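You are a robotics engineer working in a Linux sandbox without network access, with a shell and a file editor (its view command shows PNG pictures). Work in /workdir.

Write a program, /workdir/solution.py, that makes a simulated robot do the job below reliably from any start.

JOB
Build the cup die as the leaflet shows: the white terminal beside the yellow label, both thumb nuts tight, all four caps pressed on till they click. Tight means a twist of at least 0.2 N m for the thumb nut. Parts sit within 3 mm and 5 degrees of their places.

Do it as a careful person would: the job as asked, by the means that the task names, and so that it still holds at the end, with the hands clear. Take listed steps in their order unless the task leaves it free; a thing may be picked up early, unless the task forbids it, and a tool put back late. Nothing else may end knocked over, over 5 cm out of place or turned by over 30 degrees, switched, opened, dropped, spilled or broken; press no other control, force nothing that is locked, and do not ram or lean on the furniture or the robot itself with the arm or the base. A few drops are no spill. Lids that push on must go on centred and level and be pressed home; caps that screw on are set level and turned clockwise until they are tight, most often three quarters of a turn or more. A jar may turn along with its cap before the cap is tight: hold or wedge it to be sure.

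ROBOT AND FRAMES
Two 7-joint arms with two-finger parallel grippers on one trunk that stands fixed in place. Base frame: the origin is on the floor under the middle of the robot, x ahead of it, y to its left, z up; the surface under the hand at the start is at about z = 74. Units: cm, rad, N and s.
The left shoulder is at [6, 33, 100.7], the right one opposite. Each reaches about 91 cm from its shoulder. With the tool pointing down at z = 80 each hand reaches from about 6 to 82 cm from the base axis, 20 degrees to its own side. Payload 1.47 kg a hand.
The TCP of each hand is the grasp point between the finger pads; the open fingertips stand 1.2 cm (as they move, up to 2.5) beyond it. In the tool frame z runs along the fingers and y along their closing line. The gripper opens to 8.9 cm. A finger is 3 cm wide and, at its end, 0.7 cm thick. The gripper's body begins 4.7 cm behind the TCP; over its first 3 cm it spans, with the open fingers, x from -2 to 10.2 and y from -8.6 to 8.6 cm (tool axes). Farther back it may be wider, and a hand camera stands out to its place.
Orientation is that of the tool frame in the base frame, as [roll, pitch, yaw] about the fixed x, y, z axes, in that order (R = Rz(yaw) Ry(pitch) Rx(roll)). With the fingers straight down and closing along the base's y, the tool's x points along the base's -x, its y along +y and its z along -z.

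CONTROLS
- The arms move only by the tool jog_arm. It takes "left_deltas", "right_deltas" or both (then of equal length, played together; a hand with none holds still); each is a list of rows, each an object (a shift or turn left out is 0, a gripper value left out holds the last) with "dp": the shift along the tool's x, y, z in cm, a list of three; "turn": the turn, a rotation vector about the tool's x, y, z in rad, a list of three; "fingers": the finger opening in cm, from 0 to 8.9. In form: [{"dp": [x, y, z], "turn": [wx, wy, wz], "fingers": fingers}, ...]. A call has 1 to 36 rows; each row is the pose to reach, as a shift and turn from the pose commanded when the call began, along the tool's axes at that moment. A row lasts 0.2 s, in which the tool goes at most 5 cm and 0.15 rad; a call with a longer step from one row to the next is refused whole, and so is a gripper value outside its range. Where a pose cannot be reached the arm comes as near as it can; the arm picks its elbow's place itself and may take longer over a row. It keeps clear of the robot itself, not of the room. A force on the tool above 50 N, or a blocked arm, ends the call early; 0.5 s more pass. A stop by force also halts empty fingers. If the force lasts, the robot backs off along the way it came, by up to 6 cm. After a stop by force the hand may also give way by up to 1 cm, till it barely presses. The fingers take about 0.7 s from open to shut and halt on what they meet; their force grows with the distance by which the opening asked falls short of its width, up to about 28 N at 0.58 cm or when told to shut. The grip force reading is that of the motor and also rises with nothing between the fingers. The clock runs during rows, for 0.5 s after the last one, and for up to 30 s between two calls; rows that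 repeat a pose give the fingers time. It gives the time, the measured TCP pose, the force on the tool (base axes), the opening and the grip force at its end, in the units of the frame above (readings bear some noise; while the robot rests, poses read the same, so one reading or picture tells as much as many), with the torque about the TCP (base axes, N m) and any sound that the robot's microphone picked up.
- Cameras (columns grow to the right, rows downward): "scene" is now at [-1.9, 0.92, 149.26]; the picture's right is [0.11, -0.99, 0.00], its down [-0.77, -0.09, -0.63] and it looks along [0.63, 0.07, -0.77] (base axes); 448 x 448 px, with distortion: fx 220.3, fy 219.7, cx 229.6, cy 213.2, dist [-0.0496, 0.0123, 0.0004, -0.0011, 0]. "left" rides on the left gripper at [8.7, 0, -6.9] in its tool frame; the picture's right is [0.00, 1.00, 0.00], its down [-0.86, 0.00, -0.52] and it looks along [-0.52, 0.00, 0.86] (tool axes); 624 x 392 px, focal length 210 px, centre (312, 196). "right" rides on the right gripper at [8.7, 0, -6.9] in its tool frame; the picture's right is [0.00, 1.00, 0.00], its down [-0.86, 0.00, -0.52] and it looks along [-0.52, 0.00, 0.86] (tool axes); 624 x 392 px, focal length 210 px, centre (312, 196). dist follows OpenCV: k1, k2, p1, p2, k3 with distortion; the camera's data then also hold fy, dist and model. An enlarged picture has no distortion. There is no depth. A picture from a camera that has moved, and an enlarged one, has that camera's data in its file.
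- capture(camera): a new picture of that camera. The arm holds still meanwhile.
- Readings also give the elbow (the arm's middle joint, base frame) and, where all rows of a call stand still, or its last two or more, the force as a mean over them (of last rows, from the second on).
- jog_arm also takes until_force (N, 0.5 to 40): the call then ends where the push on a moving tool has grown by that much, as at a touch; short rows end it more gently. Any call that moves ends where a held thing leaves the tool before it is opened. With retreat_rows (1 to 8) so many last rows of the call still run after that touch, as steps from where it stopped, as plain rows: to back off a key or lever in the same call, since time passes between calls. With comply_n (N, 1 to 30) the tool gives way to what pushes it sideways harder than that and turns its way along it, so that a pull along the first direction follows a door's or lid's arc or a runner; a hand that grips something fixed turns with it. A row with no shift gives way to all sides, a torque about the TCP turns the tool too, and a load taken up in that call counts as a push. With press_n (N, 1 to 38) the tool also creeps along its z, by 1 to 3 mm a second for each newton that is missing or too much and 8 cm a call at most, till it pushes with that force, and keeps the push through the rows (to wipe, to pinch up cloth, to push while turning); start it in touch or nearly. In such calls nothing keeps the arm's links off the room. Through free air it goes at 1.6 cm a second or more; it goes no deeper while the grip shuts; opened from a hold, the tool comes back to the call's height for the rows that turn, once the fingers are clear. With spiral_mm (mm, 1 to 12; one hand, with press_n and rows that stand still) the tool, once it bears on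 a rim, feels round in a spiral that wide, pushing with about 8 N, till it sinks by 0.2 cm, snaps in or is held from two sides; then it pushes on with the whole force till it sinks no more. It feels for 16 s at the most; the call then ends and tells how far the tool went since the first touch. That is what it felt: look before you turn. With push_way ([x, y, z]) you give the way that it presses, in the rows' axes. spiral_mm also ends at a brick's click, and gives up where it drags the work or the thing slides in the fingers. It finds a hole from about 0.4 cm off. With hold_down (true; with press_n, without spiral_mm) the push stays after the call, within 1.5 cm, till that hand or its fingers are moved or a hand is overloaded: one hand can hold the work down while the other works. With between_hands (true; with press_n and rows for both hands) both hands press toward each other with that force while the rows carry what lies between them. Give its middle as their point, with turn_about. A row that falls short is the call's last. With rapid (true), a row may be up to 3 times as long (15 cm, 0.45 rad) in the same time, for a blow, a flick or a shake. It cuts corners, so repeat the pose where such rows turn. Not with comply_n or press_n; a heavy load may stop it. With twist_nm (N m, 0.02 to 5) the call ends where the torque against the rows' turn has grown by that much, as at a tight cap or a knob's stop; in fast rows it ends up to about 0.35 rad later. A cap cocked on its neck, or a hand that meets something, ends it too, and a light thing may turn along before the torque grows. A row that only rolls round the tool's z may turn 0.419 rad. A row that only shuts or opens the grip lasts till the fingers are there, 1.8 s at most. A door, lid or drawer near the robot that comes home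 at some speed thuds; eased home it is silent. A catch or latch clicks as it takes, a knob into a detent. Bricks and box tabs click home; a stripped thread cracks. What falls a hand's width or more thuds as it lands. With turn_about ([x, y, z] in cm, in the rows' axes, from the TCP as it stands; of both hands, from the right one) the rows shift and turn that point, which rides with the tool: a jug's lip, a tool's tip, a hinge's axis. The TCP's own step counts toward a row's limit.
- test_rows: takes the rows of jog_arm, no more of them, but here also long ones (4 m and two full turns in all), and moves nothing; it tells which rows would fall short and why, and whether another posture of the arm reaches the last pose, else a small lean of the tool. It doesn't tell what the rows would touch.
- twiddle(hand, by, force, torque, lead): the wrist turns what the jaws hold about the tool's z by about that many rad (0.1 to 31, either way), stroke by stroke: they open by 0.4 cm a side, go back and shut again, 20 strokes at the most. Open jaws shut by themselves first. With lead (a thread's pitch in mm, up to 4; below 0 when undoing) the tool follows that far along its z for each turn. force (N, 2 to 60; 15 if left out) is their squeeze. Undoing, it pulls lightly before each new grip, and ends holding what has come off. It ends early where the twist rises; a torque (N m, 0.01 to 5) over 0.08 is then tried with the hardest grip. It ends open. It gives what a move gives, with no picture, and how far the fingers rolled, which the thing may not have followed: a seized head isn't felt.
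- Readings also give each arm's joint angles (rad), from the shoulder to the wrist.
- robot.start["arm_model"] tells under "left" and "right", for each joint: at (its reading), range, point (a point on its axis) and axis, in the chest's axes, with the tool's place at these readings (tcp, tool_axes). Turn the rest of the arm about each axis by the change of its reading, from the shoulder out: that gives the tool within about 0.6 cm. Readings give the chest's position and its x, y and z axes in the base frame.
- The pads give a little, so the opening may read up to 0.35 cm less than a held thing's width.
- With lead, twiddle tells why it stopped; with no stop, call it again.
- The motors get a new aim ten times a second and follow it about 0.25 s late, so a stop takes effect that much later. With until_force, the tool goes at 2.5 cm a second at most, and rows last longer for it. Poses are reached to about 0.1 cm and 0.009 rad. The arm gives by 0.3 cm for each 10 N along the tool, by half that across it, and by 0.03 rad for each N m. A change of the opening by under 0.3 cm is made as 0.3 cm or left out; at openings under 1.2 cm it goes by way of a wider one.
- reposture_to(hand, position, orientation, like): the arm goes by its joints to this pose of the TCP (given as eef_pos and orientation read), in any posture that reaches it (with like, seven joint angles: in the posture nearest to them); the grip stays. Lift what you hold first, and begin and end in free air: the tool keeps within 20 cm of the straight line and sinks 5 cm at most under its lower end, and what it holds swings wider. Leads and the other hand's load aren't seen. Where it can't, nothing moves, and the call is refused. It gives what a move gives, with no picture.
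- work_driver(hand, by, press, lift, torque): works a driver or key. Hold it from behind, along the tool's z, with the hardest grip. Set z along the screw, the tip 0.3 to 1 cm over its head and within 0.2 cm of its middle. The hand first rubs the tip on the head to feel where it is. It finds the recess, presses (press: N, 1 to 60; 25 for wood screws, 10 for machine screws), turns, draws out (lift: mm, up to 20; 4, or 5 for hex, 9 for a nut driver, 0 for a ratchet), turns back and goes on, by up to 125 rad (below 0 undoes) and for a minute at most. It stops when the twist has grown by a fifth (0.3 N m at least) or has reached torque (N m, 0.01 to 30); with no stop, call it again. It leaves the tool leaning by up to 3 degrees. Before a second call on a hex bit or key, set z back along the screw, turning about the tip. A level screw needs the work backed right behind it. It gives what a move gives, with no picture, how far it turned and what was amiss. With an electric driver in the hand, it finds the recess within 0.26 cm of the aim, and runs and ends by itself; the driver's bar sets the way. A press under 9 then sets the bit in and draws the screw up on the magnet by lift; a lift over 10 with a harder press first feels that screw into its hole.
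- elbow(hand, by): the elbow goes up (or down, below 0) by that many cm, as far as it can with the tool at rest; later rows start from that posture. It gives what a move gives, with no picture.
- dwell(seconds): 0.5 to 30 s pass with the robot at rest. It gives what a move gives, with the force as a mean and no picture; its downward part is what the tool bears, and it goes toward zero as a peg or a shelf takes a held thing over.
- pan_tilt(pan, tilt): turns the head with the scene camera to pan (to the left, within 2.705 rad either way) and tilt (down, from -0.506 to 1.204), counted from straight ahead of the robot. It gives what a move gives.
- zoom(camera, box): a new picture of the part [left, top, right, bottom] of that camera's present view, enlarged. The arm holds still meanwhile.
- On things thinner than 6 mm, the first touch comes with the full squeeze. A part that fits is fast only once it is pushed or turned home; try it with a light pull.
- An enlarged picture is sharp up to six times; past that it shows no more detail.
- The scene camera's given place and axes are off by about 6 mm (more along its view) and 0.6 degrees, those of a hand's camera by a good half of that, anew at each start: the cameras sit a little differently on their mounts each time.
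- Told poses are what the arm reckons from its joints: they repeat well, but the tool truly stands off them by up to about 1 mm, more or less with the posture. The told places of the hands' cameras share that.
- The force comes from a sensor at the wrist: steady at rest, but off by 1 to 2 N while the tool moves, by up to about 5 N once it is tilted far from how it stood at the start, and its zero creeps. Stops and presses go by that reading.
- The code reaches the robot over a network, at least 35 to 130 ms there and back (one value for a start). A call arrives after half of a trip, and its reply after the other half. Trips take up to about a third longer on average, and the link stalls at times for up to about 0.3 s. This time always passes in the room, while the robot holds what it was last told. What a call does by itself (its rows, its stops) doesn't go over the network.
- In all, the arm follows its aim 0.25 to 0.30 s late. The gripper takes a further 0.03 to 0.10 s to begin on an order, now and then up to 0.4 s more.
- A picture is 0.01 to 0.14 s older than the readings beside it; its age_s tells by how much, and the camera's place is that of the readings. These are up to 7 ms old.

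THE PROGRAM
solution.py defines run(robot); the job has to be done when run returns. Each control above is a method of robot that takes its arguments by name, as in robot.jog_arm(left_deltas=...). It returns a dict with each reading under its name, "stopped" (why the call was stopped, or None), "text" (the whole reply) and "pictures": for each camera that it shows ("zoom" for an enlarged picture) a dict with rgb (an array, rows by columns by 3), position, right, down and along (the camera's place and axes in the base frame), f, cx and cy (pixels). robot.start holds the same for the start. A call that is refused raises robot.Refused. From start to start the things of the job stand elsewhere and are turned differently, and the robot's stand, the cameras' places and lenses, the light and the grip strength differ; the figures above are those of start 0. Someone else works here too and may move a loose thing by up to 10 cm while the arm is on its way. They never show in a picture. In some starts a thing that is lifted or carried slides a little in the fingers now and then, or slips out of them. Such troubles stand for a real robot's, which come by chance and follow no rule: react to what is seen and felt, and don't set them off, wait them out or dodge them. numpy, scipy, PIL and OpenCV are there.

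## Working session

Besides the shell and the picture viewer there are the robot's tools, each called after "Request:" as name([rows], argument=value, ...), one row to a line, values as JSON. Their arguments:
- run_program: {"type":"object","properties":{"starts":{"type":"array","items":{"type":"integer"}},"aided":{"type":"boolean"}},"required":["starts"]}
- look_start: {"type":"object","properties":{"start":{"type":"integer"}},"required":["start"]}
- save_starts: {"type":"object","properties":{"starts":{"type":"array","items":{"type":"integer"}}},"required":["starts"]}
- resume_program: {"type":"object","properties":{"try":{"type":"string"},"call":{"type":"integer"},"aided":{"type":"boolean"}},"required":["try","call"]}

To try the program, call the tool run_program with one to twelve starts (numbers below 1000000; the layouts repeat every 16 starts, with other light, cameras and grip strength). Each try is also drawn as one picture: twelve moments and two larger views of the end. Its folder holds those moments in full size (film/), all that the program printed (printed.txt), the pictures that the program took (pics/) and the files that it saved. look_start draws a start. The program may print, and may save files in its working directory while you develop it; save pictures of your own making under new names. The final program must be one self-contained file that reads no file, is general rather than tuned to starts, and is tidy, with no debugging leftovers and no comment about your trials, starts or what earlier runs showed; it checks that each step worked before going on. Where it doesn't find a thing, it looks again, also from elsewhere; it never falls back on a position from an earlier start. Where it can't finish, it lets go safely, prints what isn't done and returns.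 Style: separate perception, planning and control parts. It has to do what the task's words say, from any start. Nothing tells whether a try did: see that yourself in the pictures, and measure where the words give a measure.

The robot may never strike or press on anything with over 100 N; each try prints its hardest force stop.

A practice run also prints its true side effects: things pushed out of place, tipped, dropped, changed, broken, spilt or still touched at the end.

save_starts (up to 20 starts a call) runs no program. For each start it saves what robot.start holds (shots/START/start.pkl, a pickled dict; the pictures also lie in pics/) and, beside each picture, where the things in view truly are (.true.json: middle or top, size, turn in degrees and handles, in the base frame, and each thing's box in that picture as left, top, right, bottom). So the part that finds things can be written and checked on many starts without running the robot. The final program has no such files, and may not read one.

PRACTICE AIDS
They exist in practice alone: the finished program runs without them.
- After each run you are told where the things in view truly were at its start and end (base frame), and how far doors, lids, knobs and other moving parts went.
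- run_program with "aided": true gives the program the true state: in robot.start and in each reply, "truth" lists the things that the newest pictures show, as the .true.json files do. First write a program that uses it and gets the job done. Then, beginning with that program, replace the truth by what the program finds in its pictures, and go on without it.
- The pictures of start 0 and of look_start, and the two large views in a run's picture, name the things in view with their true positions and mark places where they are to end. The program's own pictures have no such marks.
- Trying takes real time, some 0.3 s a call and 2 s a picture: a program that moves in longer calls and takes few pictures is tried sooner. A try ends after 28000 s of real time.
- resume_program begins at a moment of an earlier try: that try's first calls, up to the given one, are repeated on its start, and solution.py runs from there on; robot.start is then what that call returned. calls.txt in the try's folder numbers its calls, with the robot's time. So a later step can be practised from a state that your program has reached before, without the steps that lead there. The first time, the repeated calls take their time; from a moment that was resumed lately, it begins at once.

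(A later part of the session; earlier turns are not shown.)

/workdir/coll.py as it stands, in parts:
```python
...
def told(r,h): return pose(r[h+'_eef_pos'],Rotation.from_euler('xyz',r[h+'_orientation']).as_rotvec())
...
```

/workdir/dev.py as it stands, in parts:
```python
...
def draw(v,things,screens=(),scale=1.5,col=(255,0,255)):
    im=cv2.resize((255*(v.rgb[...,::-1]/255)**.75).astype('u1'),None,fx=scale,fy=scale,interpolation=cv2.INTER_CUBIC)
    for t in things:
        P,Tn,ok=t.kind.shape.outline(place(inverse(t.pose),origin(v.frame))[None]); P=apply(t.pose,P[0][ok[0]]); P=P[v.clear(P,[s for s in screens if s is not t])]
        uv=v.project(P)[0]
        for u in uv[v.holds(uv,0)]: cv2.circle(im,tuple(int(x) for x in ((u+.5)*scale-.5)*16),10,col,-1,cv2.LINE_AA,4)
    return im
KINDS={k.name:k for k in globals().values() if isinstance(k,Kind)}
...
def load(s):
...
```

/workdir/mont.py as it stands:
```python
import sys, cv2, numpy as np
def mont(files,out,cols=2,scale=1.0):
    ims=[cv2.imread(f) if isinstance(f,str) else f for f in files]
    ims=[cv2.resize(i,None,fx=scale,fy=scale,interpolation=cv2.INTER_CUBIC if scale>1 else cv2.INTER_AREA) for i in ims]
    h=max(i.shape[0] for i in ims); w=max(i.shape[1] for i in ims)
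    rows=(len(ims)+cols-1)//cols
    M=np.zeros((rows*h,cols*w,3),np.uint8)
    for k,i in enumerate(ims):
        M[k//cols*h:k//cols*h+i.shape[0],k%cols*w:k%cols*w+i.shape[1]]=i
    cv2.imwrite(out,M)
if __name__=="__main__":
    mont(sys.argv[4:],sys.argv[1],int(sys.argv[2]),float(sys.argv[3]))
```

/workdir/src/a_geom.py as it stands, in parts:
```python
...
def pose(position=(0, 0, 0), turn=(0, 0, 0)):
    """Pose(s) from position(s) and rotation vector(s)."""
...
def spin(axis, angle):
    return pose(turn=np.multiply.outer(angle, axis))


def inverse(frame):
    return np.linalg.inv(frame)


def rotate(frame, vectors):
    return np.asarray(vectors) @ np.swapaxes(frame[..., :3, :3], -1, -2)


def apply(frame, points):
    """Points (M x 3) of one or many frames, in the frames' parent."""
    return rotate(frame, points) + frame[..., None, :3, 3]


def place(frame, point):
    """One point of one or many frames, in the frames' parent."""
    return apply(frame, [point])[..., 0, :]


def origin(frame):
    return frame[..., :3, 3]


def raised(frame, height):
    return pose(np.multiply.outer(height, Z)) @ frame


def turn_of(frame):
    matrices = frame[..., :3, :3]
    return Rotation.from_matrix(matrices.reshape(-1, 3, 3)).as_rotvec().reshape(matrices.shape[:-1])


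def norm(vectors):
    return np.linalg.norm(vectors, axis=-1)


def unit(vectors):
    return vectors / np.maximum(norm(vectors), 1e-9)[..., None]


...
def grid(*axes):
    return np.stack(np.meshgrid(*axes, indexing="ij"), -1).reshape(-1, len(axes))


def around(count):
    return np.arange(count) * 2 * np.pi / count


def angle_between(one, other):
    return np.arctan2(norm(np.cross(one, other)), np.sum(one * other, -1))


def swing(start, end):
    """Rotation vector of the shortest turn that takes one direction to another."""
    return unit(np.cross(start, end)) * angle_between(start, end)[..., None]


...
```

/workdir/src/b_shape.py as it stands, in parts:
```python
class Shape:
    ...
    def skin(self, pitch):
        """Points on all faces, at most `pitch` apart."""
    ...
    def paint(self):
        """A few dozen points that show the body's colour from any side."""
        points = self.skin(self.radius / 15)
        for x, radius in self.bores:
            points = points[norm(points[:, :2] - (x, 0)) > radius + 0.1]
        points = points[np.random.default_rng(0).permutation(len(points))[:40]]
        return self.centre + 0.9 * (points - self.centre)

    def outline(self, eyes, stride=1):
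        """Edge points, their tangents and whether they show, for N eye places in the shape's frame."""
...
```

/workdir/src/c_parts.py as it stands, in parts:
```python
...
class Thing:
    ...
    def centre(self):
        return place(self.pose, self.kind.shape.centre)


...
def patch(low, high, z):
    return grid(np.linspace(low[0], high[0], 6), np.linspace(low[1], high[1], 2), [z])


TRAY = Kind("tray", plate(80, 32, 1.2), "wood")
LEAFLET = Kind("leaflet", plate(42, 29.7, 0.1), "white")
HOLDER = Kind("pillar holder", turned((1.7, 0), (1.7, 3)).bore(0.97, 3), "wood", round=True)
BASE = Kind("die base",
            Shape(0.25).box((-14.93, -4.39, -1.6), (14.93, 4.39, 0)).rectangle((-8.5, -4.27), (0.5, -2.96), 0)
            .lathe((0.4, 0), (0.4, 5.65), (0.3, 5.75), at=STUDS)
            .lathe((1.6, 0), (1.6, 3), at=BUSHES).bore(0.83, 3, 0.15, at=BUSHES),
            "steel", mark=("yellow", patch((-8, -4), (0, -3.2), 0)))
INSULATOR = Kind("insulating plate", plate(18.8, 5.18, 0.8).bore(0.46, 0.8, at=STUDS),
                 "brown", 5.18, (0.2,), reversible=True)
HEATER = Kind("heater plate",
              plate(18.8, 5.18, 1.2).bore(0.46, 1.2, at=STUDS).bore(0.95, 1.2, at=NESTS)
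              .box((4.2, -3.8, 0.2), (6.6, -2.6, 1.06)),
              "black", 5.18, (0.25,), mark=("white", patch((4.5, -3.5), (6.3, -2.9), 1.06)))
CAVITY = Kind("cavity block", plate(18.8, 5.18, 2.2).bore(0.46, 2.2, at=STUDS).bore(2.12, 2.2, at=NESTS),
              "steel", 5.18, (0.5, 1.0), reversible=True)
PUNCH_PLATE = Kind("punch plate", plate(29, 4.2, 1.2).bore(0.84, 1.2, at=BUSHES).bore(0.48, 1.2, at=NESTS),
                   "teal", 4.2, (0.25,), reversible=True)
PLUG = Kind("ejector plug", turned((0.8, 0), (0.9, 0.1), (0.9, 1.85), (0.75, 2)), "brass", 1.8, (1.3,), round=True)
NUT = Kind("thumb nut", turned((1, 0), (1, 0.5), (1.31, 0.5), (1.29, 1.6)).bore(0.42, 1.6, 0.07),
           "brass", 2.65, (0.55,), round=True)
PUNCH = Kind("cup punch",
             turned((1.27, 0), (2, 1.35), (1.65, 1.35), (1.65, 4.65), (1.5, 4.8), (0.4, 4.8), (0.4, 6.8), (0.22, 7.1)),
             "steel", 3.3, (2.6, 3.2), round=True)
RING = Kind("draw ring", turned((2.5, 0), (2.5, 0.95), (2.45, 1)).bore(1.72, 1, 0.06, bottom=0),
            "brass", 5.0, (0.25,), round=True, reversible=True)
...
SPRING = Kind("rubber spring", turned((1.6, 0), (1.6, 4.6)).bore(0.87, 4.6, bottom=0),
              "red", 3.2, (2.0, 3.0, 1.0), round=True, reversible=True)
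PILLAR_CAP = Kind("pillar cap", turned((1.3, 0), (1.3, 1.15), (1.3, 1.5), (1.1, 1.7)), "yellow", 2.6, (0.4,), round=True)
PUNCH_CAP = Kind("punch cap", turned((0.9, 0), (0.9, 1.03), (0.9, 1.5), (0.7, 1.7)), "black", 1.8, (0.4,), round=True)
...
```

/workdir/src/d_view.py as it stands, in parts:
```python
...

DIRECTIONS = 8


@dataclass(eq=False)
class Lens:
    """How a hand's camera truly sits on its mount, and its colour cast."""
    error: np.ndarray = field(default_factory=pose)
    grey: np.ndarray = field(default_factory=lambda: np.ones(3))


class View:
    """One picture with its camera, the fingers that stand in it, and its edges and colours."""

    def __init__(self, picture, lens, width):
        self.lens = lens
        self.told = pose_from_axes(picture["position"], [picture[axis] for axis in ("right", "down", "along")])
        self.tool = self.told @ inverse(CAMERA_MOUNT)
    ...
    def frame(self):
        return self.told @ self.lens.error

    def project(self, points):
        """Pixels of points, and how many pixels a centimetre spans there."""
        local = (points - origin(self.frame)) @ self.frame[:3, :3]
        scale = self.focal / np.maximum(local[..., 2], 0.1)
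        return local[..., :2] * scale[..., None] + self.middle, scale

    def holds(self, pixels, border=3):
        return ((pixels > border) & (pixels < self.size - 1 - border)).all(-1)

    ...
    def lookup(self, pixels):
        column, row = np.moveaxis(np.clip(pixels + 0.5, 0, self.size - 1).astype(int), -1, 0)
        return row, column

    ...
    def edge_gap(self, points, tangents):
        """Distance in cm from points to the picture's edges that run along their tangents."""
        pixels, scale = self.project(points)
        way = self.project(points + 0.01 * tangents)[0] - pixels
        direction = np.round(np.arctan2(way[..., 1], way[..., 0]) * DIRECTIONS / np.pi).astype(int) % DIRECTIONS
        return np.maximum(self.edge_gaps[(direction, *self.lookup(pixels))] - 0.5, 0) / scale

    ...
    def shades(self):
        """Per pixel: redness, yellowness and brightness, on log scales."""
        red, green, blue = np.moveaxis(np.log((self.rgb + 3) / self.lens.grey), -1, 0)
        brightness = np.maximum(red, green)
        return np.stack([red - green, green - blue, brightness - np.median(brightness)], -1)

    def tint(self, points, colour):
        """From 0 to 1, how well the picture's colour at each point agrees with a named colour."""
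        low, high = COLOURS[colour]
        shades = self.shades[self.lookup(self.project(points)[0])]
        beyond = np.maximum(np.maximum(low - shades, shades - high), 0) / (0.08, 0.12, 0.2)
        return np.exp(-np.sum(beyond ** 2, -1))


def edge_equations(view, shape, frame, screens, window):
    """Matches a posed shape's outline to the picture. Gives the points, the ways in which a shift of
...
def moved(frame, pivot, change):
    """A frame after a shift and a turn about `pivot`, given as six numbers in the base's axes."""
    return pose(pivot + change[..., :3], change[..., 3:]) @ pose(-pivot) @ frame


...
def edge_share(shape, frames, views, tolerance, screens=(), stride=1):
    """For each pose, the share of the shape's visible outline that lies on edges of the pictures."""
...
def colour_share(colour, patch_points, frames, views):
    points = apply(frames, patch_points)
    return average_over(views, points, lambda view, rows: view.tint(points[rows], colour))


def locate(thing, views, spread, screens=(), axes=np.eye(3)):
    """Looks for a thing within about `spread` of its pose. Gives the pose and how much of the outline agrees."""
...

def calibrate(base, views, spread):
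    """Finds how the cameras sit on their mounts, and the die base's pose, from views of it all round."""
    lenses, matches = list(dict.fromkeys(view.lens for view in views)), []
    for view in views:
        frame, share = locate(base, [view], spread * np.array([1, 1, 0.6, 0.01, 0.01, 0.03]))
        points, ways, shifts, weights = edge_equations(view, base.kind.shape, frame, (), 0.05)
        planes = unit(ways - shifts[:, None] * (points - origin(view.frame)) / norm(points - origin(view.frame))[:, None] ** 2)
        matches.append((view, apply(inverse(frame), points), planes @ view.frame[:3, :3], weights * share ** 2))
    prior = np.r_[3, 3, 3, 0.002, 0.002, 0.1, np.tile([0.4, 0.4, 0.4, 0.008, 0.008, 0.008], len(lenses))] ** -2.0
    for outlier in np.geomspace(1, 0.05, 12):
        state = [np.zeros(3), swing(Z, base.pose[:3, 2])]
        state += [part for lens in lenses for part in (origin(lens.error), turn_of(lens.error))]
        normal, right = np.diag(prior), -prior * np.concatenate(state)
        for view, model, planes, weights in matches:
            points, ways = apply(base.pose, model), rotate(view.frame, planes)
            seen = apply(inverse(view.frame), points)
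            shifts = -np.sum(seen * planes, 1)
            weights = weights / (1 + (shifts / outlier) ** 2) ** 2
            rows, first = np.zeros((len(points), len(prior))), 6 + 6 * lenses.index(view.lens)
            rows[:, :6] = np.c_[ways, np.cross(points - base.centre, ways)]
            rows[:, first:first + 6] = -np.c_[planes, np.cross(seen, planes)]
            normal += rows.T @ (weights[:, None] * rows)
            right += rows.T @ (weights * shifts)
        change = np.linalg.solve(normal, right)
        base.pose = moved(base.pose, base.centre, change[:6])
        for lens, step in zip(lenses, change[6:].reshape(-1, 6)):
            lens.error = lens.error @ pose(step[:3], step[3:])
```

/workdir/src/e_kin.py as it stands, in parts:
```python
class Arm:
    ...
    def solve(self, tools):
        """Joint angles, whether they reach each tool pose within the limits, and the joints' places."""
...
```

View /workdir/v/a.png

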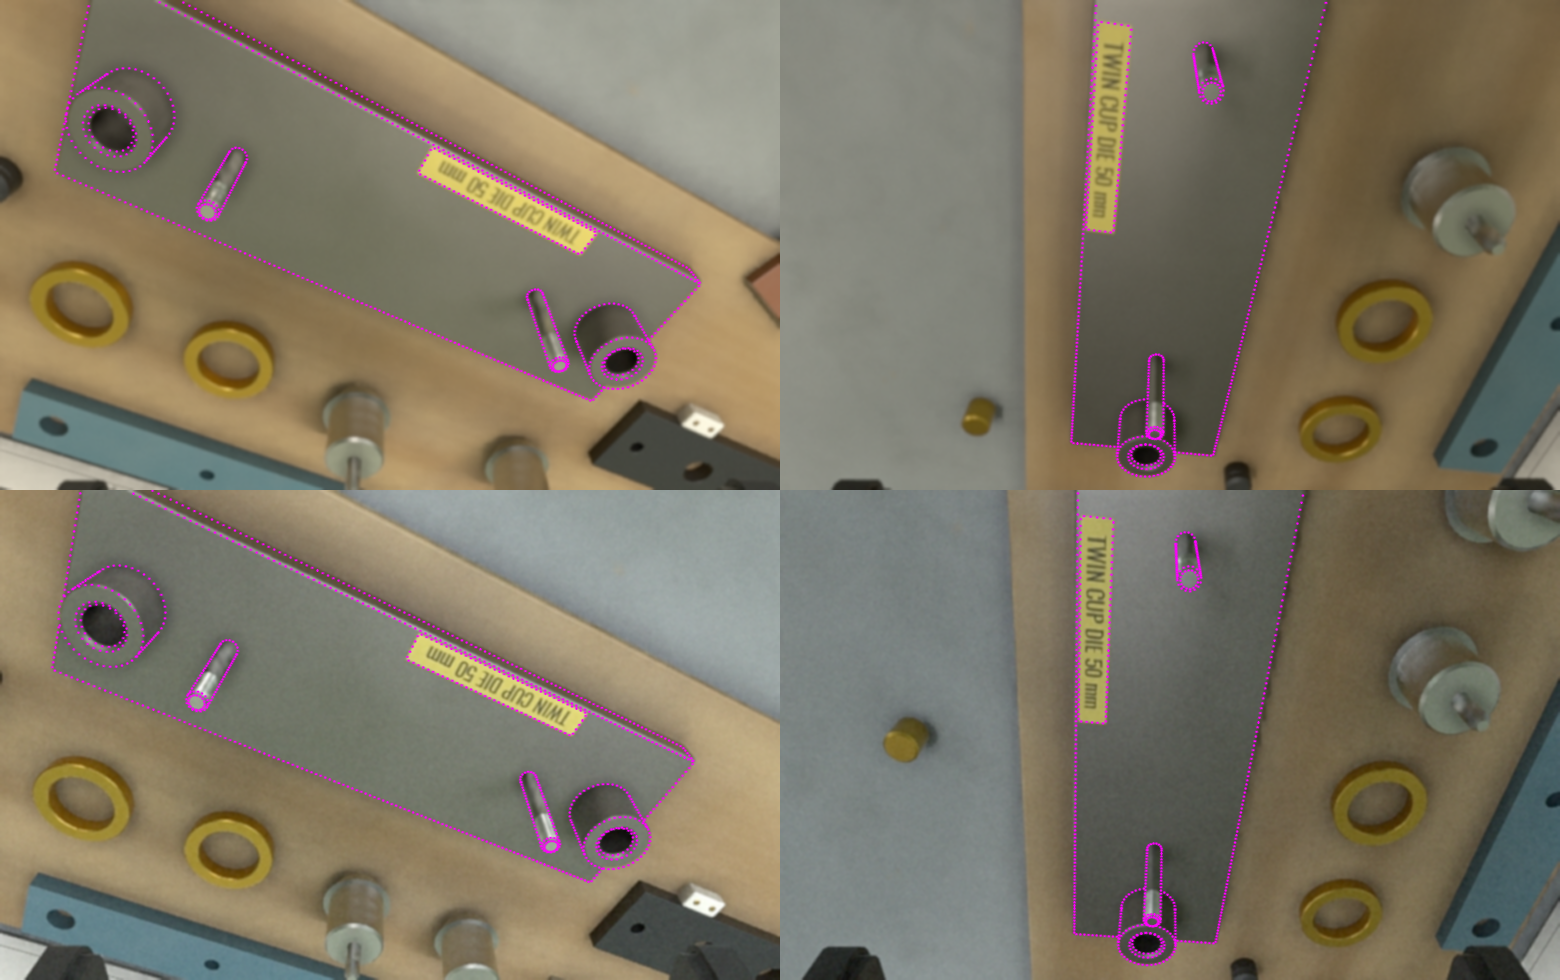

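```bash
cd /workdir && cat > t0.py <<'E'
from dev import *
from scipy.optimize import least_squares
for s in (32,35,38,42,45,47):
    d=load(s)
    for h in (0,1):
        vs=d['cal'][5*h:5*h+5]; B0=pose([d['D'][0],d['D'][1],76.8],[0,0,-np.pi/2]); M=[]
        for v in vs:
            T,sh=locate(Thing(BASE,B0),[v],[.8,.8,.8,.01,.01,.02]); P,w,r,W=edge_equations(v,BASE.shape,T,(),.05)
            k=W>.5*W.max(); Pc=apply(inverse(v.frame),(P+r[:,None]*w)[k]); n=(w@v.frame[:3,:3])[k]; M.append((v,apply(inverse(T),P[k]),unit(n-unit(Pc)*np.sum(n*unit(Pc),1)[:,None])))
        for mode in ('K','Kf','Kv'):
            def res(x):
                out=[]
                for j,(v,p,n) in enumerate(M):
                    c=apply(inverse(v.told@pose(x[6:9],x[9:12]))@pose(x[13+3*j:16+3*j]*(mode=='Kv'))@B0@pose(x[:3],x[3:6]),p)*[1+x[12]*(mode=='Kf'),1+x[12]*(mode=='Kf'),1]
                    out.append((c*n).sum(1))
                return np.r_[np.concatenate(out),x[3:5]*100,x[12]*.1,x[13:]*.5]
            o=least_squares(res,np.zeros(28)); x=o.x
            print(s,h,mode.ljust(2),'rms %.3f'%np.sqrt((o.fun**2).mean()),'die',x[:3].round(2),round(x[5],4),'K',x[6:9].round(2),x[9:12],'f %.3f'%x[12] if mode=='Kf' else '',x[13:].reshape(5,3).std(0).round(2) if mode=='Kv' else '')
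E
python3 t0.py
```

```text
32 0 K  rms 0.020 die [-0.04 -0.02  0.1 ] -0.0016 K [-0.2  -0.04  1.28] [-0.003 -0.005  0.002]  
32 0 Kf rms 0.019 die [-0.04 -0.02  0.09] -0.0015 K [-0.2  -0.05  1.49] [-0.004 -0.005  0.002] f -0.008 
32 0 Kv rms 0.014 die [-0.05 -0.03  0.06] -0.0025 K [-0.27 -0.02  1.31] [-0.002 -0.003  0.003]  [0.01 0.02 0.04]
32 1 K  rms 0.019 die [-0.1   0.09  0.14] 0.0051 K [0.22 0.18 0.21] [ 0.003 -0.004 -0.002]  
32 1 Kf rms 0.019 die [-0.1   0.09  0.14] 0.0053 K [0.22 0.17 0.3 ] [ 0.003 -0.004 -0.002] f -0.003 
32 1 Kv rms 0.011 die [-0.09  0.09  0.06] 0.005 K [0.25 0.2  0.28] [ 0.004 -0.005 -0.002]  [0.01 0.03 0.03]
35 0 K  rms 0.021 die [ 0.02 -0.04 -0.1 ] -0.003 K [0.54 0.16 0.17] [-0.001  0.001 -0.001]  
35 0 Kf rms 0.021 die [ 0.02 -0.04 -0.1 ] -0.0032 K [0.54 0.17 0.1 ] [-0.001  0.001 -0.001] f 0.003 
35 0 Kv rms 0.015 die [ 0.03 -0.05 -0.06] -0.0036 K [0.55 0.21 0.14] [ 0.001  0.001 -0.   ]  [0.03 0.02 0.05]
35 1 K  rms 0.021 die [-0.02 -0.03 -0.  ] -0.0048 K [-0.21  0.01 -0.09] [0.001 0.002 0.003]  
35 1 Kf rms 0.021 die [-0.02 -0.03  0.  ] -0.005 K [-0.2   0.01 -0.2 ] [0.001 0.002 0.004] f 0.004 
35 1 Kv rms 0.011 die [-0.01 -0.04 -0.03] -0.0044 K [-0.19  0.11 -0.05] [0.004 0.001 0.003]  [0.01 0.01 0.04]
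38 0 K  rms 0.023 die [ 0.03 -0.05  0.01] -0.0054 K [ 0.14 -0.19 -0.04] [-0.004 -0.002  0.006]  
38 0 Kf rms 0.023 die [ 0.03 -0.05  0.01] -0.0056 K [ 0.14 -0.18 -0.11] [-0.004 -0.002  0.006] f 0.003 
38 0 Kv rms 0.016 die [ 0.04 -0.06  0.02] -0.0033 K [ 0.18 -0.13 -0.04] [-0.001 -0.003  0.004]  [0.02 0.02 0.05]
38 1 K  rms 0.015 die [-0.09  0.03 -0.  ] 0.0049 K [-0.14 -0.2  -0.02] [-0.003  0.003 -0.006]  
38 1 Kf rms 0.015 die [-0.09  0.03 -0.01] 0.0051 K [-0.14 -0.2   0.08] [-0.003  0.003 -0.006] f -0.004 
38 1 Kv rms 0.012 die [-0.1   0.02  0.03] 0.0047 K [-0.09 -0.15 -0.04] [-0.001  0.001 -0.006]  [0.01 0.01 0.03]
42 0 K  rms 0.016 die [-0.11  0.04  0.02] 0.0072 K [ 0.39 -0.27  0.06] [-0.001  0.001 -0.006]  
42 0 Kf rms 0.016 die [-0.11  0.04  0.02] 0.0069 K [ 0.39 -0.27  0.14] [-0.001  0.001 -0.005] f -0.003 
42 0 Kv rms 0.010 die [-0.13  0.06 -0.01] 0.0059 K [ 0.42 -0.27  0.12] [-0.    -0.    -0.005]  [0.02 0.02 0.07]
42 1 K  rms 0.024 die [-0.01  0.04  0.09] 0.0064 K [-0.01  0.18  0.07] [ 0.     0.001 -0.001]  
42 1 Kf rms 0.023 die [-0.    0.04  0.09] 0.0063 K [-0.02  0.17  0.4 ] [-0.     0.001 -0.001] f -0.012 
42 1 Kv rms 0.013 die [-0.    0.03  0.05] 0.0152 K [-0.06  0.17  0.12] [ 0.     0.004 -0.009]  [0.02 0.02 0.06]
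45 0 K  rms 0.018 die [-0.07  0.01  0.08] 0.0021 K [ 0.16  0.02 -0.43] [-0.003  0.001 -0.003]  
45 0 Kf rms 0.017 die [-0.07  0.01  0.08] 0.0021 K [ 0.16  0.02 -0.32] [-0.003  0.001 -0.003] f -0.004 
45 0 Kv rms 0.012 die [-0.11  0.03 -0.04] -0.001 K [ 0.14  0.04 -0.27] [-0.002  0.001 -0.   ]  [0.04 0.06 0.06]
45 1 K  rms 0.026 die [-0.04  0.1   0.06] 0.0041 K [0.1  0.03 0.24] [-0.006 -0.003 -0.007]  
45 1 Kf rms 0.024 die [-0.03  0.1   0.06] 0.0039 K [0.08 0.02 0.54] [-0.006 -0.002 -0.007] f -0.011 
45 1 Kv rms 0.020 die [-0.03  0.1   0.03] 0.0078 K [0.04 0.13 0.31] [-0.002 -0.    -0.01 ]  [0.02 0.01 0.05]
47 0 K  rms 0.020 die [ 0.11 -0.08  0.04] -0.0038 K [0.09 0.24 0.95] [-0.002 -0.001  0.002]  
47 0 Kf rms 0.020 die [ 0.11 -0.08  0.04] -0.0037 K [0.09 0.23 1.  ] [-0.002 -0.001  0.002] f -0.002 
47 0 Kv rms 0.015 die [ 0.12 -0.08  0.06] -0.0023 K [0.08 0.33 0.95] [ 0.002 -0.     0.   ]  [0.01 0.02 0.03]
47 1 K  rms 0.021 die [ 0.02  0.1  -0.08] -0.0066 K [ 0.05 -0.02  0.03] [-0.005 -0.001  0.001]  
47 1 Kf rms 0.021 die [ 0.02  0.1  -0.08] -0.0068 K [ 0.05 -0.02 -0.04] [-0.005 -0.002  0.002] f 0.003 
47 1 Kv rms 0.010 die [ 0.02  0.1  -0.08] -0.0098 K [0.14 0.09 0.04] [-0.001 -0.005  0.004]  [0.02 0.03 0.03]
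```

```bash
cd /workdir && python3 - <<'E'
s=open('src/d_view.py').read()
a=s.index('def calibrate')
s=s[:a]+'''def calibrate(lens, base, views, spread):
    """Finds how a camera sits on its mount, and the die base's pose, from views of the base all round.
    Gives the share of the base's outline that then agrees with the views."""
    matches = []
    for view in views:
        frame, share = locate(base, [view], spread * np.array([1, 1, 1, 0.01, 0.01, 0.03]))
        points, ways, shifts, weights = edge_equations(view, base.kind.shape, frame, (), 0.05)
        rays = unit(points + shifts[:, None] * ways - origin(view.frame))
        planes = unit(ways - rays * np.sum(ways * rays, 1)[:, None]) @ view.frame[:3, :3]
        matches.append((view, apply(inverse(frame), points), planes, weights * share ** 4))
    prior = np.array([3, 3, 3, 0.002, 0.002, 0.1, 0.4, 0.4, 0.7, 0.005, 0.005, 0.005]) ** -2
    for outlier in np.geomspace(2, 0.1, 8):
        normal = np.diag(prior)
        right = -prior * np.r_[0, 0, 0, swing(Z, base.pose[:3, 2]), origin(lens.error), turn_of(lens.error)]
        for view, model, planes, weights in matches:
            points, ways = apply(base.pose, model), rotate(view.frame, planes)
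            seen = apply(inverse(view.frame), points)
            shifts = -np.sum(seen * planes, 1)
            weights = 0.1 * weights / (1 + (shifts / outlier) ** 2)
            rows = np.c_[ways, np.cross(points - base.centre, ways), -planes, -np.cross(seen, planes)]
            normal += rows.T @ (weights[:, None] * rows)
            right += rows.T @ (weights * shifts)
        change = np.linalg.solve(normal, right)
        base.pose = moved(base.pose, base.centre, change[:6])
        lens.error = lens.error @ pose(change[6:9], change[9:])
    return edge_share(base.kind.shape, base.pose[None], views, 0.1)[0]


def looks_right(kind, frames, views):
    """From 0 to 1, how well the colours at each pose agree with this kind of thing."""
    merit = colour_share(kind.colour, kind.shape.paint, frames, views)
    return merit * (0.3 + 0.7 * colour_share(*kind.mark, frames, views)) if kind.mark else merit


def attitudes(kind, tumbled):
    """Poses in which a kind of thing can rest on z = 0, its middle over the origin."""
    if not kind.round:
        turns = spin(Z, around(72)[:36 if kind.reversible else 72])
    elif not tumbled:
        turns = pose()[None]
    else:
        lying = spin(Z, around(24)[:12 if kind.reversible else 24]) @ spin(Y, np.pi / 2)
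        turns = np.r_[[pose()], lying] if kind.reversible else np.r_[[pose(), spin(Y, np.pi)], lying]
    turns = turns @ pose(-kind.shape.centre)
    return raised(turns, -apply(turns, kind.shape.points)[..., 2].min(1))


def suggest(kind, view, spots, turns):
    """Poses over the given spots at which one picture shows roughly this thing's colour and top edges."""
    spots = spots[view.holds(view.project(spots + kind.shape.centre[2] * Z)[0])]
    frames, merits = [np.zeros((0, 4, 4))], [np.zeros(0)]
    for turn in turns:
        hopeful = spots[view.tint(spots[:, None] + apply(turn, kind.shape.paint[:8]), kind.colour).mean(1) > 0.45]
        points, tangents, shown = (item[0] for item in kind.shape.outline(place(inverse(turn), 35 * Z)[None]))
        some = np.random.default_rng(0).permutation(np.flatnonzero(shown))[:20]
        gaps = view.edge_gap(hopeful[:, None] + apply(turn, points[some]), rotate(turn, tangents[some]))
        merit = np.exp(-(gaps / (0.25 if kind.round else 0.6)) ** 2).mean(1)
        best = np.argsort(-merit)[:60]
        frames.append(pose(hopeful[best]) @ turn)
        merits.append(merit[best])
    return np.concatenate(frames)[np.argsort(-np.concatenate(merits))[:60]]


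def play(kind):
    """How far a roughly known thing may be off: three shifts and three turns."""
    return np.array([0.3, 0.3, 0.1, 0.01, 0.01, 0.15] if kind.round else [0.5, 0.5, 0.4, 0.06, 0.06, 0.04])


def search(kind, views, spots, screens, tumbled=False):
    """The best match for this kind of thing over the given spots, and its merit from 0 to 1."""
    turns = attitudes(kind, tumbled)
    frames = np.concatenate([suggest(kind, view, spots, turns) for view in views])
    stride = max(1, len(kind.shape.points) // 60)
    merits = looks_right(kind, frames, views) * edge_share(kind.shape, frames, views, 0.25 if kind.round else 0.5,
                                                           screens, stride)
    best, best_merit = None, 0.0
    for _ in range(5):
        if merits.max(initial=0) <= best_merit:
            break
        thing = Thing(kind, frames[merits.argmax()], loose=True)
        merits[(norm(origin(frames) - origin(thing.pose)) < 1) & (norm(turn_of(frames @ inverse(thing.pose))) < 0.3)] = 0
        thing.pose, share = locate(thing, views, play(kind), screens)
        merit = share * looks_right(kind, thing.pose[None], views)[0]
        if merit > best_merit:
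            best, best_merit = thing, merit
    return best, best_merit


'''
s=s.replace('''DIRECTIONS = 8
''','''DIRECTIONS = 8

# Lowest and highest redness, yellowness and brightness; see View.shades.
COLOURS = {name: np.array(limits) for name, limits in {
    "wood": [(0.12, 0.25, -9), (0.45, 0.85, 9)],
    "brown": [(0.35, 0.0, -9), (0.9, 0.4, 9)],
    "red": [(0.85, -0.4, -9), (9, 0.6, 9)],
    "teal": [(-9, -0.4, -9), (-0.2, 0.1, 9)],
    "brass": [(-0.05, 0.9, -9), (0.6, 9, 9)],
    "yellow": [(0.0, 0.6, -9), (0.45, 9, 9)],
    "steel": [(-0.15, -0.1, -9), (0.2, 0.35, 9)],
    "black": [(-0.2, -0.25, -9), (0.2, 0.25, -0.3)],
    "white": [(-0.12, -0.1, 0.15), (0.15, 0.3, 9)],
    "dark": [(-9, -9, -9), (9, 9, -0.25)],
}.items()}
''')
open('src/d_view.py','w').write(s)
s=open('src/c_parts.py').read()
s=s.replace('''"brass", 2.65, (0.55,), round=True)''','''"brass", 2.65, (0.55,), round=True, mark=("dark", patch((-0.1, -0.1), (0.1, 0.1), 1.55)))''')
s=s.replace('''"yellow", 2.6, (0.4,), round=True)''','''\n                  "yellow", 2.6, (0.4,), round=True, mark=("yellow", patch((-0.1, -0.1), (0.1, 0.1), 1.7)))''')
open('src/c_parts.py','w').write(s)
E
cat > src/e_world.py <<'E'
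class Relief:
    """Heights of the table and of the given things on it, seen from above."""

    CELL, CORNER, CELLS = 0.25, np.array([0, -90]), np.array([480, 720])

    def __init__(self, table, things):
        self.heights = np.full(self.CELLS, table, np.float32)
        for thing in things:
            points = apply(thing.pose, thing.kind.shape.skin(self.CELL))
            np.maximum.at(self.heights, self.cells(points), points[:, 2].astype(np.float32))
        self.grown = {}

    def cells(self, points):
        index = np.clip(((points[..., :2] - self.CORNER) / self.CELL).astype(int), 0, self.CELLS - 1)
        return index[..., 0], index[..., 1]

    def under(self, points, margin=0.25):
        """The greatest height within `margin` of each point."""
        if margin not in self.grown:
            size = 2 * round(margin / self.CELL) + 1
            self.grown[margin] = cv2.dilate(self.heights, cv2.getStructuringElement(cv2.MORPH_ELLIPSE, (size, size)))
        return self.grown[margin][self.cells(points)]


E
cat > t0.py <<'E'
from dev import *
def spots(kind,table,things,floor,area=((25,89),(-60,60))):
    st=.4 if kind.round else .7
    P=grid(np.arange(*area[0],st),np.arange(*area[1],st),[0.]); P[:,2]=Relief(table,floor).under(P)
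    return P[Relief(table,things).under(P)<P[:,2]+.3]
S={}
for s in [int(a) for a in sys.argv[1:]]:
    d=load(s); t0=time.time(); tiles=d['tiles']
    P=spots(BASE,75.2,[],[]); r=[search(BASE,[v],P,()) for v in tiles]; base,m=max(r,key=lambda r:r[1])
    print(s,'base',origin(base.pose)-d['D'],sorted(round(x[1],2) for x in r)[-6:],round(time.time()-t0,1))
    base.pose=pose(origin(base.pose),[0,0,turn_of(base.pose)[2]])
    for h in('right','left'):
        vs=[v for v in d['cal'] if v.lens is d['lens'][h]]
        print('  cal',round(calibrate(d['lens'][h],base,vs,.9),2),round(calibrate(d['lens'][h],base,vs,.15),2),origin(base.pose)-d['D'],origin(d['lens'][h].error))
    table=origin(base.pose)[2]-2.8
    tray=Thing(TRAY,base.pose@pose([0,8.5,-2.8])); tray.pose,sh=locate(tray,tiles,[.5,.5,.05,.001,.001,.005],[base]); print('  tray',origin(inverse(base.pose)@tray.pose),round(sh,2))
    leaf=Thing(LEAFLET,base.pose@pose([0,26,-2.8])@spin(X,60*DEG)@pose([0,14.85,0]))
    things=[tray,base,leaf]; ims=[]
    for kind,n in((PUNCH_PLATE,1),(HEATER,1),(INSULATOR,1),(CAVITY,1),(SPRING,2),(RING,2),(PUNCH,2),(HOLDER,2),(NUT,2),(PILLAR_CAP,2),(PLUG,2),(PUNCH_CAP,2)):
        out=''; t0=time.time()
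        for i in range(n+1):
            t,m=search(kind,tiles,spots(kind,table,things,[tray]),things[1:],kind is SPRING)
            if t is None: out+=' | none'; continue
            tr=[x for x in d['truth'] if x['name']==kind.name and norm(t.centre-x['centre'])<1.5]
            out+=' | %.2f %s'%(m,('err %s'%(t.centre-tr[0]['centre']).round(2) if tr else t.centre.round(1)) if i<n else t.centre.round(0))
            if i<n:
                things.append(t)
                if not kind.round: out+=' lean %.1f/%s'%(angle_between(t.pose[:3,2],Z)/DEG,tr[0]['tilt'] if tr else '?')
                for v in tiles:
                    px=v.project(apply(t.pose,kind.shape.paint))[0]; S.setdefault(kind.name,[]).append(v.shades[v.lookup(px[v.holds(px)])])
        print('  %-16s'%kind.name,out,'%.1fs'%(time.time()-t0))
    mont([draw(v,things,things[1:],1) for v in tiles],f'v/s{s}.png',3,.8)
    pickle.dump(dict(things=[(t.kind.name,t.pose) for t in things],lens={h:(l.error,l.grey) for h,l in d['lens'].items()}),open(f'v/s{s}.pkl','wb'))
for k,v in S.items(): print('%-16s'%k,np.percentile(np.concatenate(v),[5,25,50,75,95],0).T.round(2).tolist())
E
python3 t0.py 42 47
```

```text
42 base [ 0.091  0.046 -0.913] [np.float64(0.12), np.float64(0.12), np.float64(0.13), np.float64(0.14), np.float64(0.8), np.float64(0.87)] 8.8
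  cal 0.88 0.88 [ 0.036  0.001 -0.623] [0.008 0.133 0.094]
  cal 0.89 0.89 [ 0.044  0.118 -0.72 ] [ 0.375 -0.262  0.09 ]
  tray [ 0.073  8.474 -3.017] 0.76
  punch plate       | 0.85 err [ 0.06  0.12 -0.13] lean 1.4/0 | 0.14 [ 74. -27.  76.] 2.3s
  heater plate      | 0.89 err [-0.02  0.09 -0.18] lean 1.1/0 | 0.09 [79. -7. 75.] 4.9s
  insulating plate  | 0.68 err [ 0.05  0.16 -0.13] lean 2.6/18 | 0.17 [52. 25. 75.] 2.0s
  cavity block      | 0.87 err [-0.    0.11 -0.11] lean 0.3/0 | 0.27 [ 81. -34.  75.] 5.9s
  rubber spring     | 0.72 err [0.09 0.03 0.03] | 0.68 err [0.   0.08 0.12] | 0.20 [ 80. -45.  76.] 4.6s
  draw ring         | 0.88 err [ 0.03  0.07 -0.18] | 0.90 err [ 0.05  0.02 -0.14] | 0.06 [ 49. -49.  76.] 2.6s
  cup punch         | 0.82 err [ 0.03  0.09 -0.05] | 0.79 err [ 0.02  0.1  -0.04] | 0.28 [79. -6. 78.] 5.3s
  pillar holder     | 0.65 [ 73.6 -41.4  76.6] | 0.62 [ 73.5 -34.4  76.6] | 0.39 [ 58. -48.  77.] 3.7s
  thumb nut         | 0.74 [ 49.5 -48.4  76. ] | 0.57 err [0.05 0.05 0.04] | 0.18 [ 58. -48.  76.] 2.6s
  pillar cap        | 0.86 [ 57.5 -47.9  75.9] | 0.67 [ 57.6 -42.1  76. ] | 0.21 [ 43. -16.  75.] 2.9s
  ejector plug      | 0.59 err [0.04 0.04 0.03] | 0.47 err [ 0.04  0.03 -0.09] | 0.55 [ 50. -37.  76.] 3.5s
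  punch cap         | 0.69 [ 57.5 -36.5  76.2] | 0.58 err [ 0.06 -0.05 -0.21] | 0.35 [42.  4. 75.] 4.0s
47 base [ 0.317  0.04  -0.737] [np.float64(0.08), np.float64(0.09), np.float64(0.13), np.float64(0.19), np.float64(0.2), np.float64(0.89)] 9.5
  cal 0.86 0.86 [ 0.107 -0.023 -0.801] [0.014 0.061 0.059]
  cal 0.88 0.89 [-0.078 -0.11  -0.702] [0.074 0.212 1.005]
  tray [ 0.041  8.566 -2.92 ] 0.58
  punch plate       | 0.56 err [ 0.02 -0.12 -0.06] lean 1.4/0 | 0.06 [ 80. -13.  76.] 3.6s
  heater plate      | 0.86 err [-0.07 -0.14 -0.07] lean 1.9/0 | 0.10 [82.  9. 76.] 5.1s
  insulating plate  | 0.82 err [-0.08 -0.08 -0.08] lean 0.4/0 | 0.20 [57. 44. 75.] 2.8s
  cavity block      | 0.84 err [ 0.12 -0.21  0.11] lean 8.5/0 | 0.43 [54.  8. 75.] 7.1s
  rubber spring     | 0.79 err [ 0.14 -0.12 -0.13] | 0.70 err [ 0.17 -0.15 -0.02] | 0.22 [ 73. -40.  76.] 3.7s
  draw ring         | 0.91 err [ 0.12 -0.06 -0.21] | 0.73 err [ 0.14 -0.07 -0.1 ] | 0.06 [ 54. -34.  76.] 2.8s
  cup punch         | 0.71 err [-0.04 -0.14 -0.19] | 0.58 err [ 0.17 -0.06 -0.14] | 0.28 [85. 13. 78.] 5.2s
  pillar holder     | 0.58 [ 78.6 -26.7  76.5] | 0.55 [ 78.7 -19.6  76.4] | 0.30 [ 55. -34.  77.] 5.2s
  thumb nut         | 0.87 [ 54.6 -33.5  76. ] | 0.48 err [ 0.08 -0.01 -0.17] | 0.18 [ 63. -33.  76.] 1.8s
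  pillar cap        | 0.82 [ 62.6 -33.   75.9] | 0.77 [ 62.6 -27.   76. ] | 0.17 [ 55. -22.  76.] 2.9s
  ejector plug      | 0.51 err [ 0.08  0.01 -0.16] | 0.38 err [-0.09 -0.02  0.13] | 0.08 [ 55. -23.  76.] 2.5s
  punch cap         | 0.77 err [ 0.09 -0.06 -0.15] | 0.67 [ 62.6 -21.6  76. ] | 0.22 [ 72. -38.  75.] 4.0s
punch plate      [[-0.34, -0.31, -0.28, -0.24, -0.07], [-0.11, -0.1, -0.08, -0.05, 0.03], [-0.79, -0.4, -0.28, -0.22, -0.2]]
heater plate     [[-0.02, -0.01, 0.0, 0.02, 0.04], [-0.03, -0.01, 0.01, 0.03, 0.06], [-1.11, -1.05, -0.96, -0.88, -0.75]]
insulating plate [[0.29, 0.33, 0.37, 0.4, 0.49], [0.09, 0.13, 0.18, 0.22, 0.36], [-0.71, -0.19, -0.11, -0.02, 0.09]]
cavity block     [[-0.02, -0.01, -0.0, 0.01, 0.12], [-0.01, 0.04, 0.05, 0.07, 0.21], [-0.35, 0.12, 0.17, 0.25, 0.39]]
rubber spring    [[0.85, 1.01, 1.1, 1.17, 1.25], [0.1, 0.19, 0.24, 0.32, 0.47], [-1.21, -0.23, -0.02, 0.15, 0.28]]
draw ring        [[0.25, 0.26, 0.27, 0.28, 0.37], [1.02, 1.13, 1.23, 1.35, 1.58], [-0.34, -0.08, 0.0, 0.17, 0.45]]
cup punch        [[-0.02, 0.01, 0.03, 0.05, 0.17], [-0.06, 0.02, 0.09, 0.16, 0.3], [-0.55, -0.27, -0.08, 0.14, 0.98]]
pillar holder    [[0.25, 0.27, 0.29, 0.34, 0.39], [0.33, 0.39, 0.45, 0.51, 0.66], [-0.83, -0.51, -0.33, -0.18, -0.02]]
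thumb nut        [[-0.05, 0.16, 0.27, 0.29, 0.54], [0.38, 0.85, 1.07, 1.35, 1.68], [-0.64, -0.35, 0.12, 0.74, 0.9]]
pillar cap       [[0.23, 0.25, 0.27, 0.28, 0.3], [0.86, 0.96, 1.09, 1.42, 1.53], [-0.2, 0.2, 0.36, 0.46, 0.51]]
ejector plug     [[0.08, 0.22, 0.27, 0.29, 0.49], [0.31, 0.75, 1.07, 1.26, 1.5], [-0.65, -0.35, -0.08, 0.24, 0.8]]
punch cap        [[-0.01, 0.03, 0.04, 0.1, 0.21], [-0.03, 0.01, 0.05, 0.14, 0.36], [-1.43, -1.23, -1.07, -0.84, -0.53]]
```

```bash
cd /workdir && cat > t1.py <<'E'
from dev import *
ims=[]
for s in (42,47):
    d=load(s); o=pickle.load(open(f'v/s{s}.pkl','rb'))
    for h,(e,g) in o['lens'].items(): d['lens'][h].error=e
    things=[Thing(KINDS[n],T) for n,T in o['things']]; base=things[1]; tiles=d['tiles']
    vs=[View(d['start']['pictures'][h],d['lens'][h],8.9) for h in('left','right')]+[tiles[i] for i in(2,3,8,9)]
    best=None
    for a in (54,57,60,63,66,69):
        leaf=Thing(LEAFLET,base.pose@pose([0,26,-2.6])@spin(X,a*DEG)@pose([0,14.85,0]))
        T,sh=locate(leaf,vs,[.5,.5,.5,.005,.03,.005]); R=inverse(base.pose)@T; print(s,a,round(sh,2),origin(R@pose([0,-14.85,0])),turn_of(R)/DEG)
        if best is None or sh>best[0]: best=(sh,T)
    ims+=[draw(v,[Thing(LEAFLET,best[1])],scale=1) for v in vs[:1]+vs[3:5]]
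mont(ims,'v/a.png',3,.8)
E
python3 t1.py
```

```text
42 54 0.7 [-0.162 25.935 -2.437] [55.054  0.084 -0.05 ]
42 57 0.75 [ 0.008 25.9   -2.32 ] [59.743 -0.089 -0.023]
42 60 0.76 [ 0.024 25.901 -2.324] [60.26  -0.133 -0.029]
42 63 0.76 [ 0.039 25.904 -2.335] [60.631 -0.225 -0.019]
42 66 0.76 [ 0.043 25.914 -2.359] [61.31  -0.205 -0.018]
42 69 0.68 [ 0.037 25.944 -2.417] [66.442  0.073 -0.062]
47 54 0.79 [-0.128 26.178 -2.251] [54.761  0.431  0.146]
47 57 0.8 [-0.145 26.184 -2.261] [55.892  0.399  0.138]
47 60 0.81 [-0.152 26.213 -2.308] [57.118  0.424  0.143]
47 63 0.66 [-0.123 26.871 -2.664] [64.195 -0.302 -0.233]
47 66 0.71 [-0.123 26.612 -2.528] [64.091  0.253 -0.159]
47 69 0.66 [-0.113 26.758 -2.601] [67.405 -0.07  -0.468]
```

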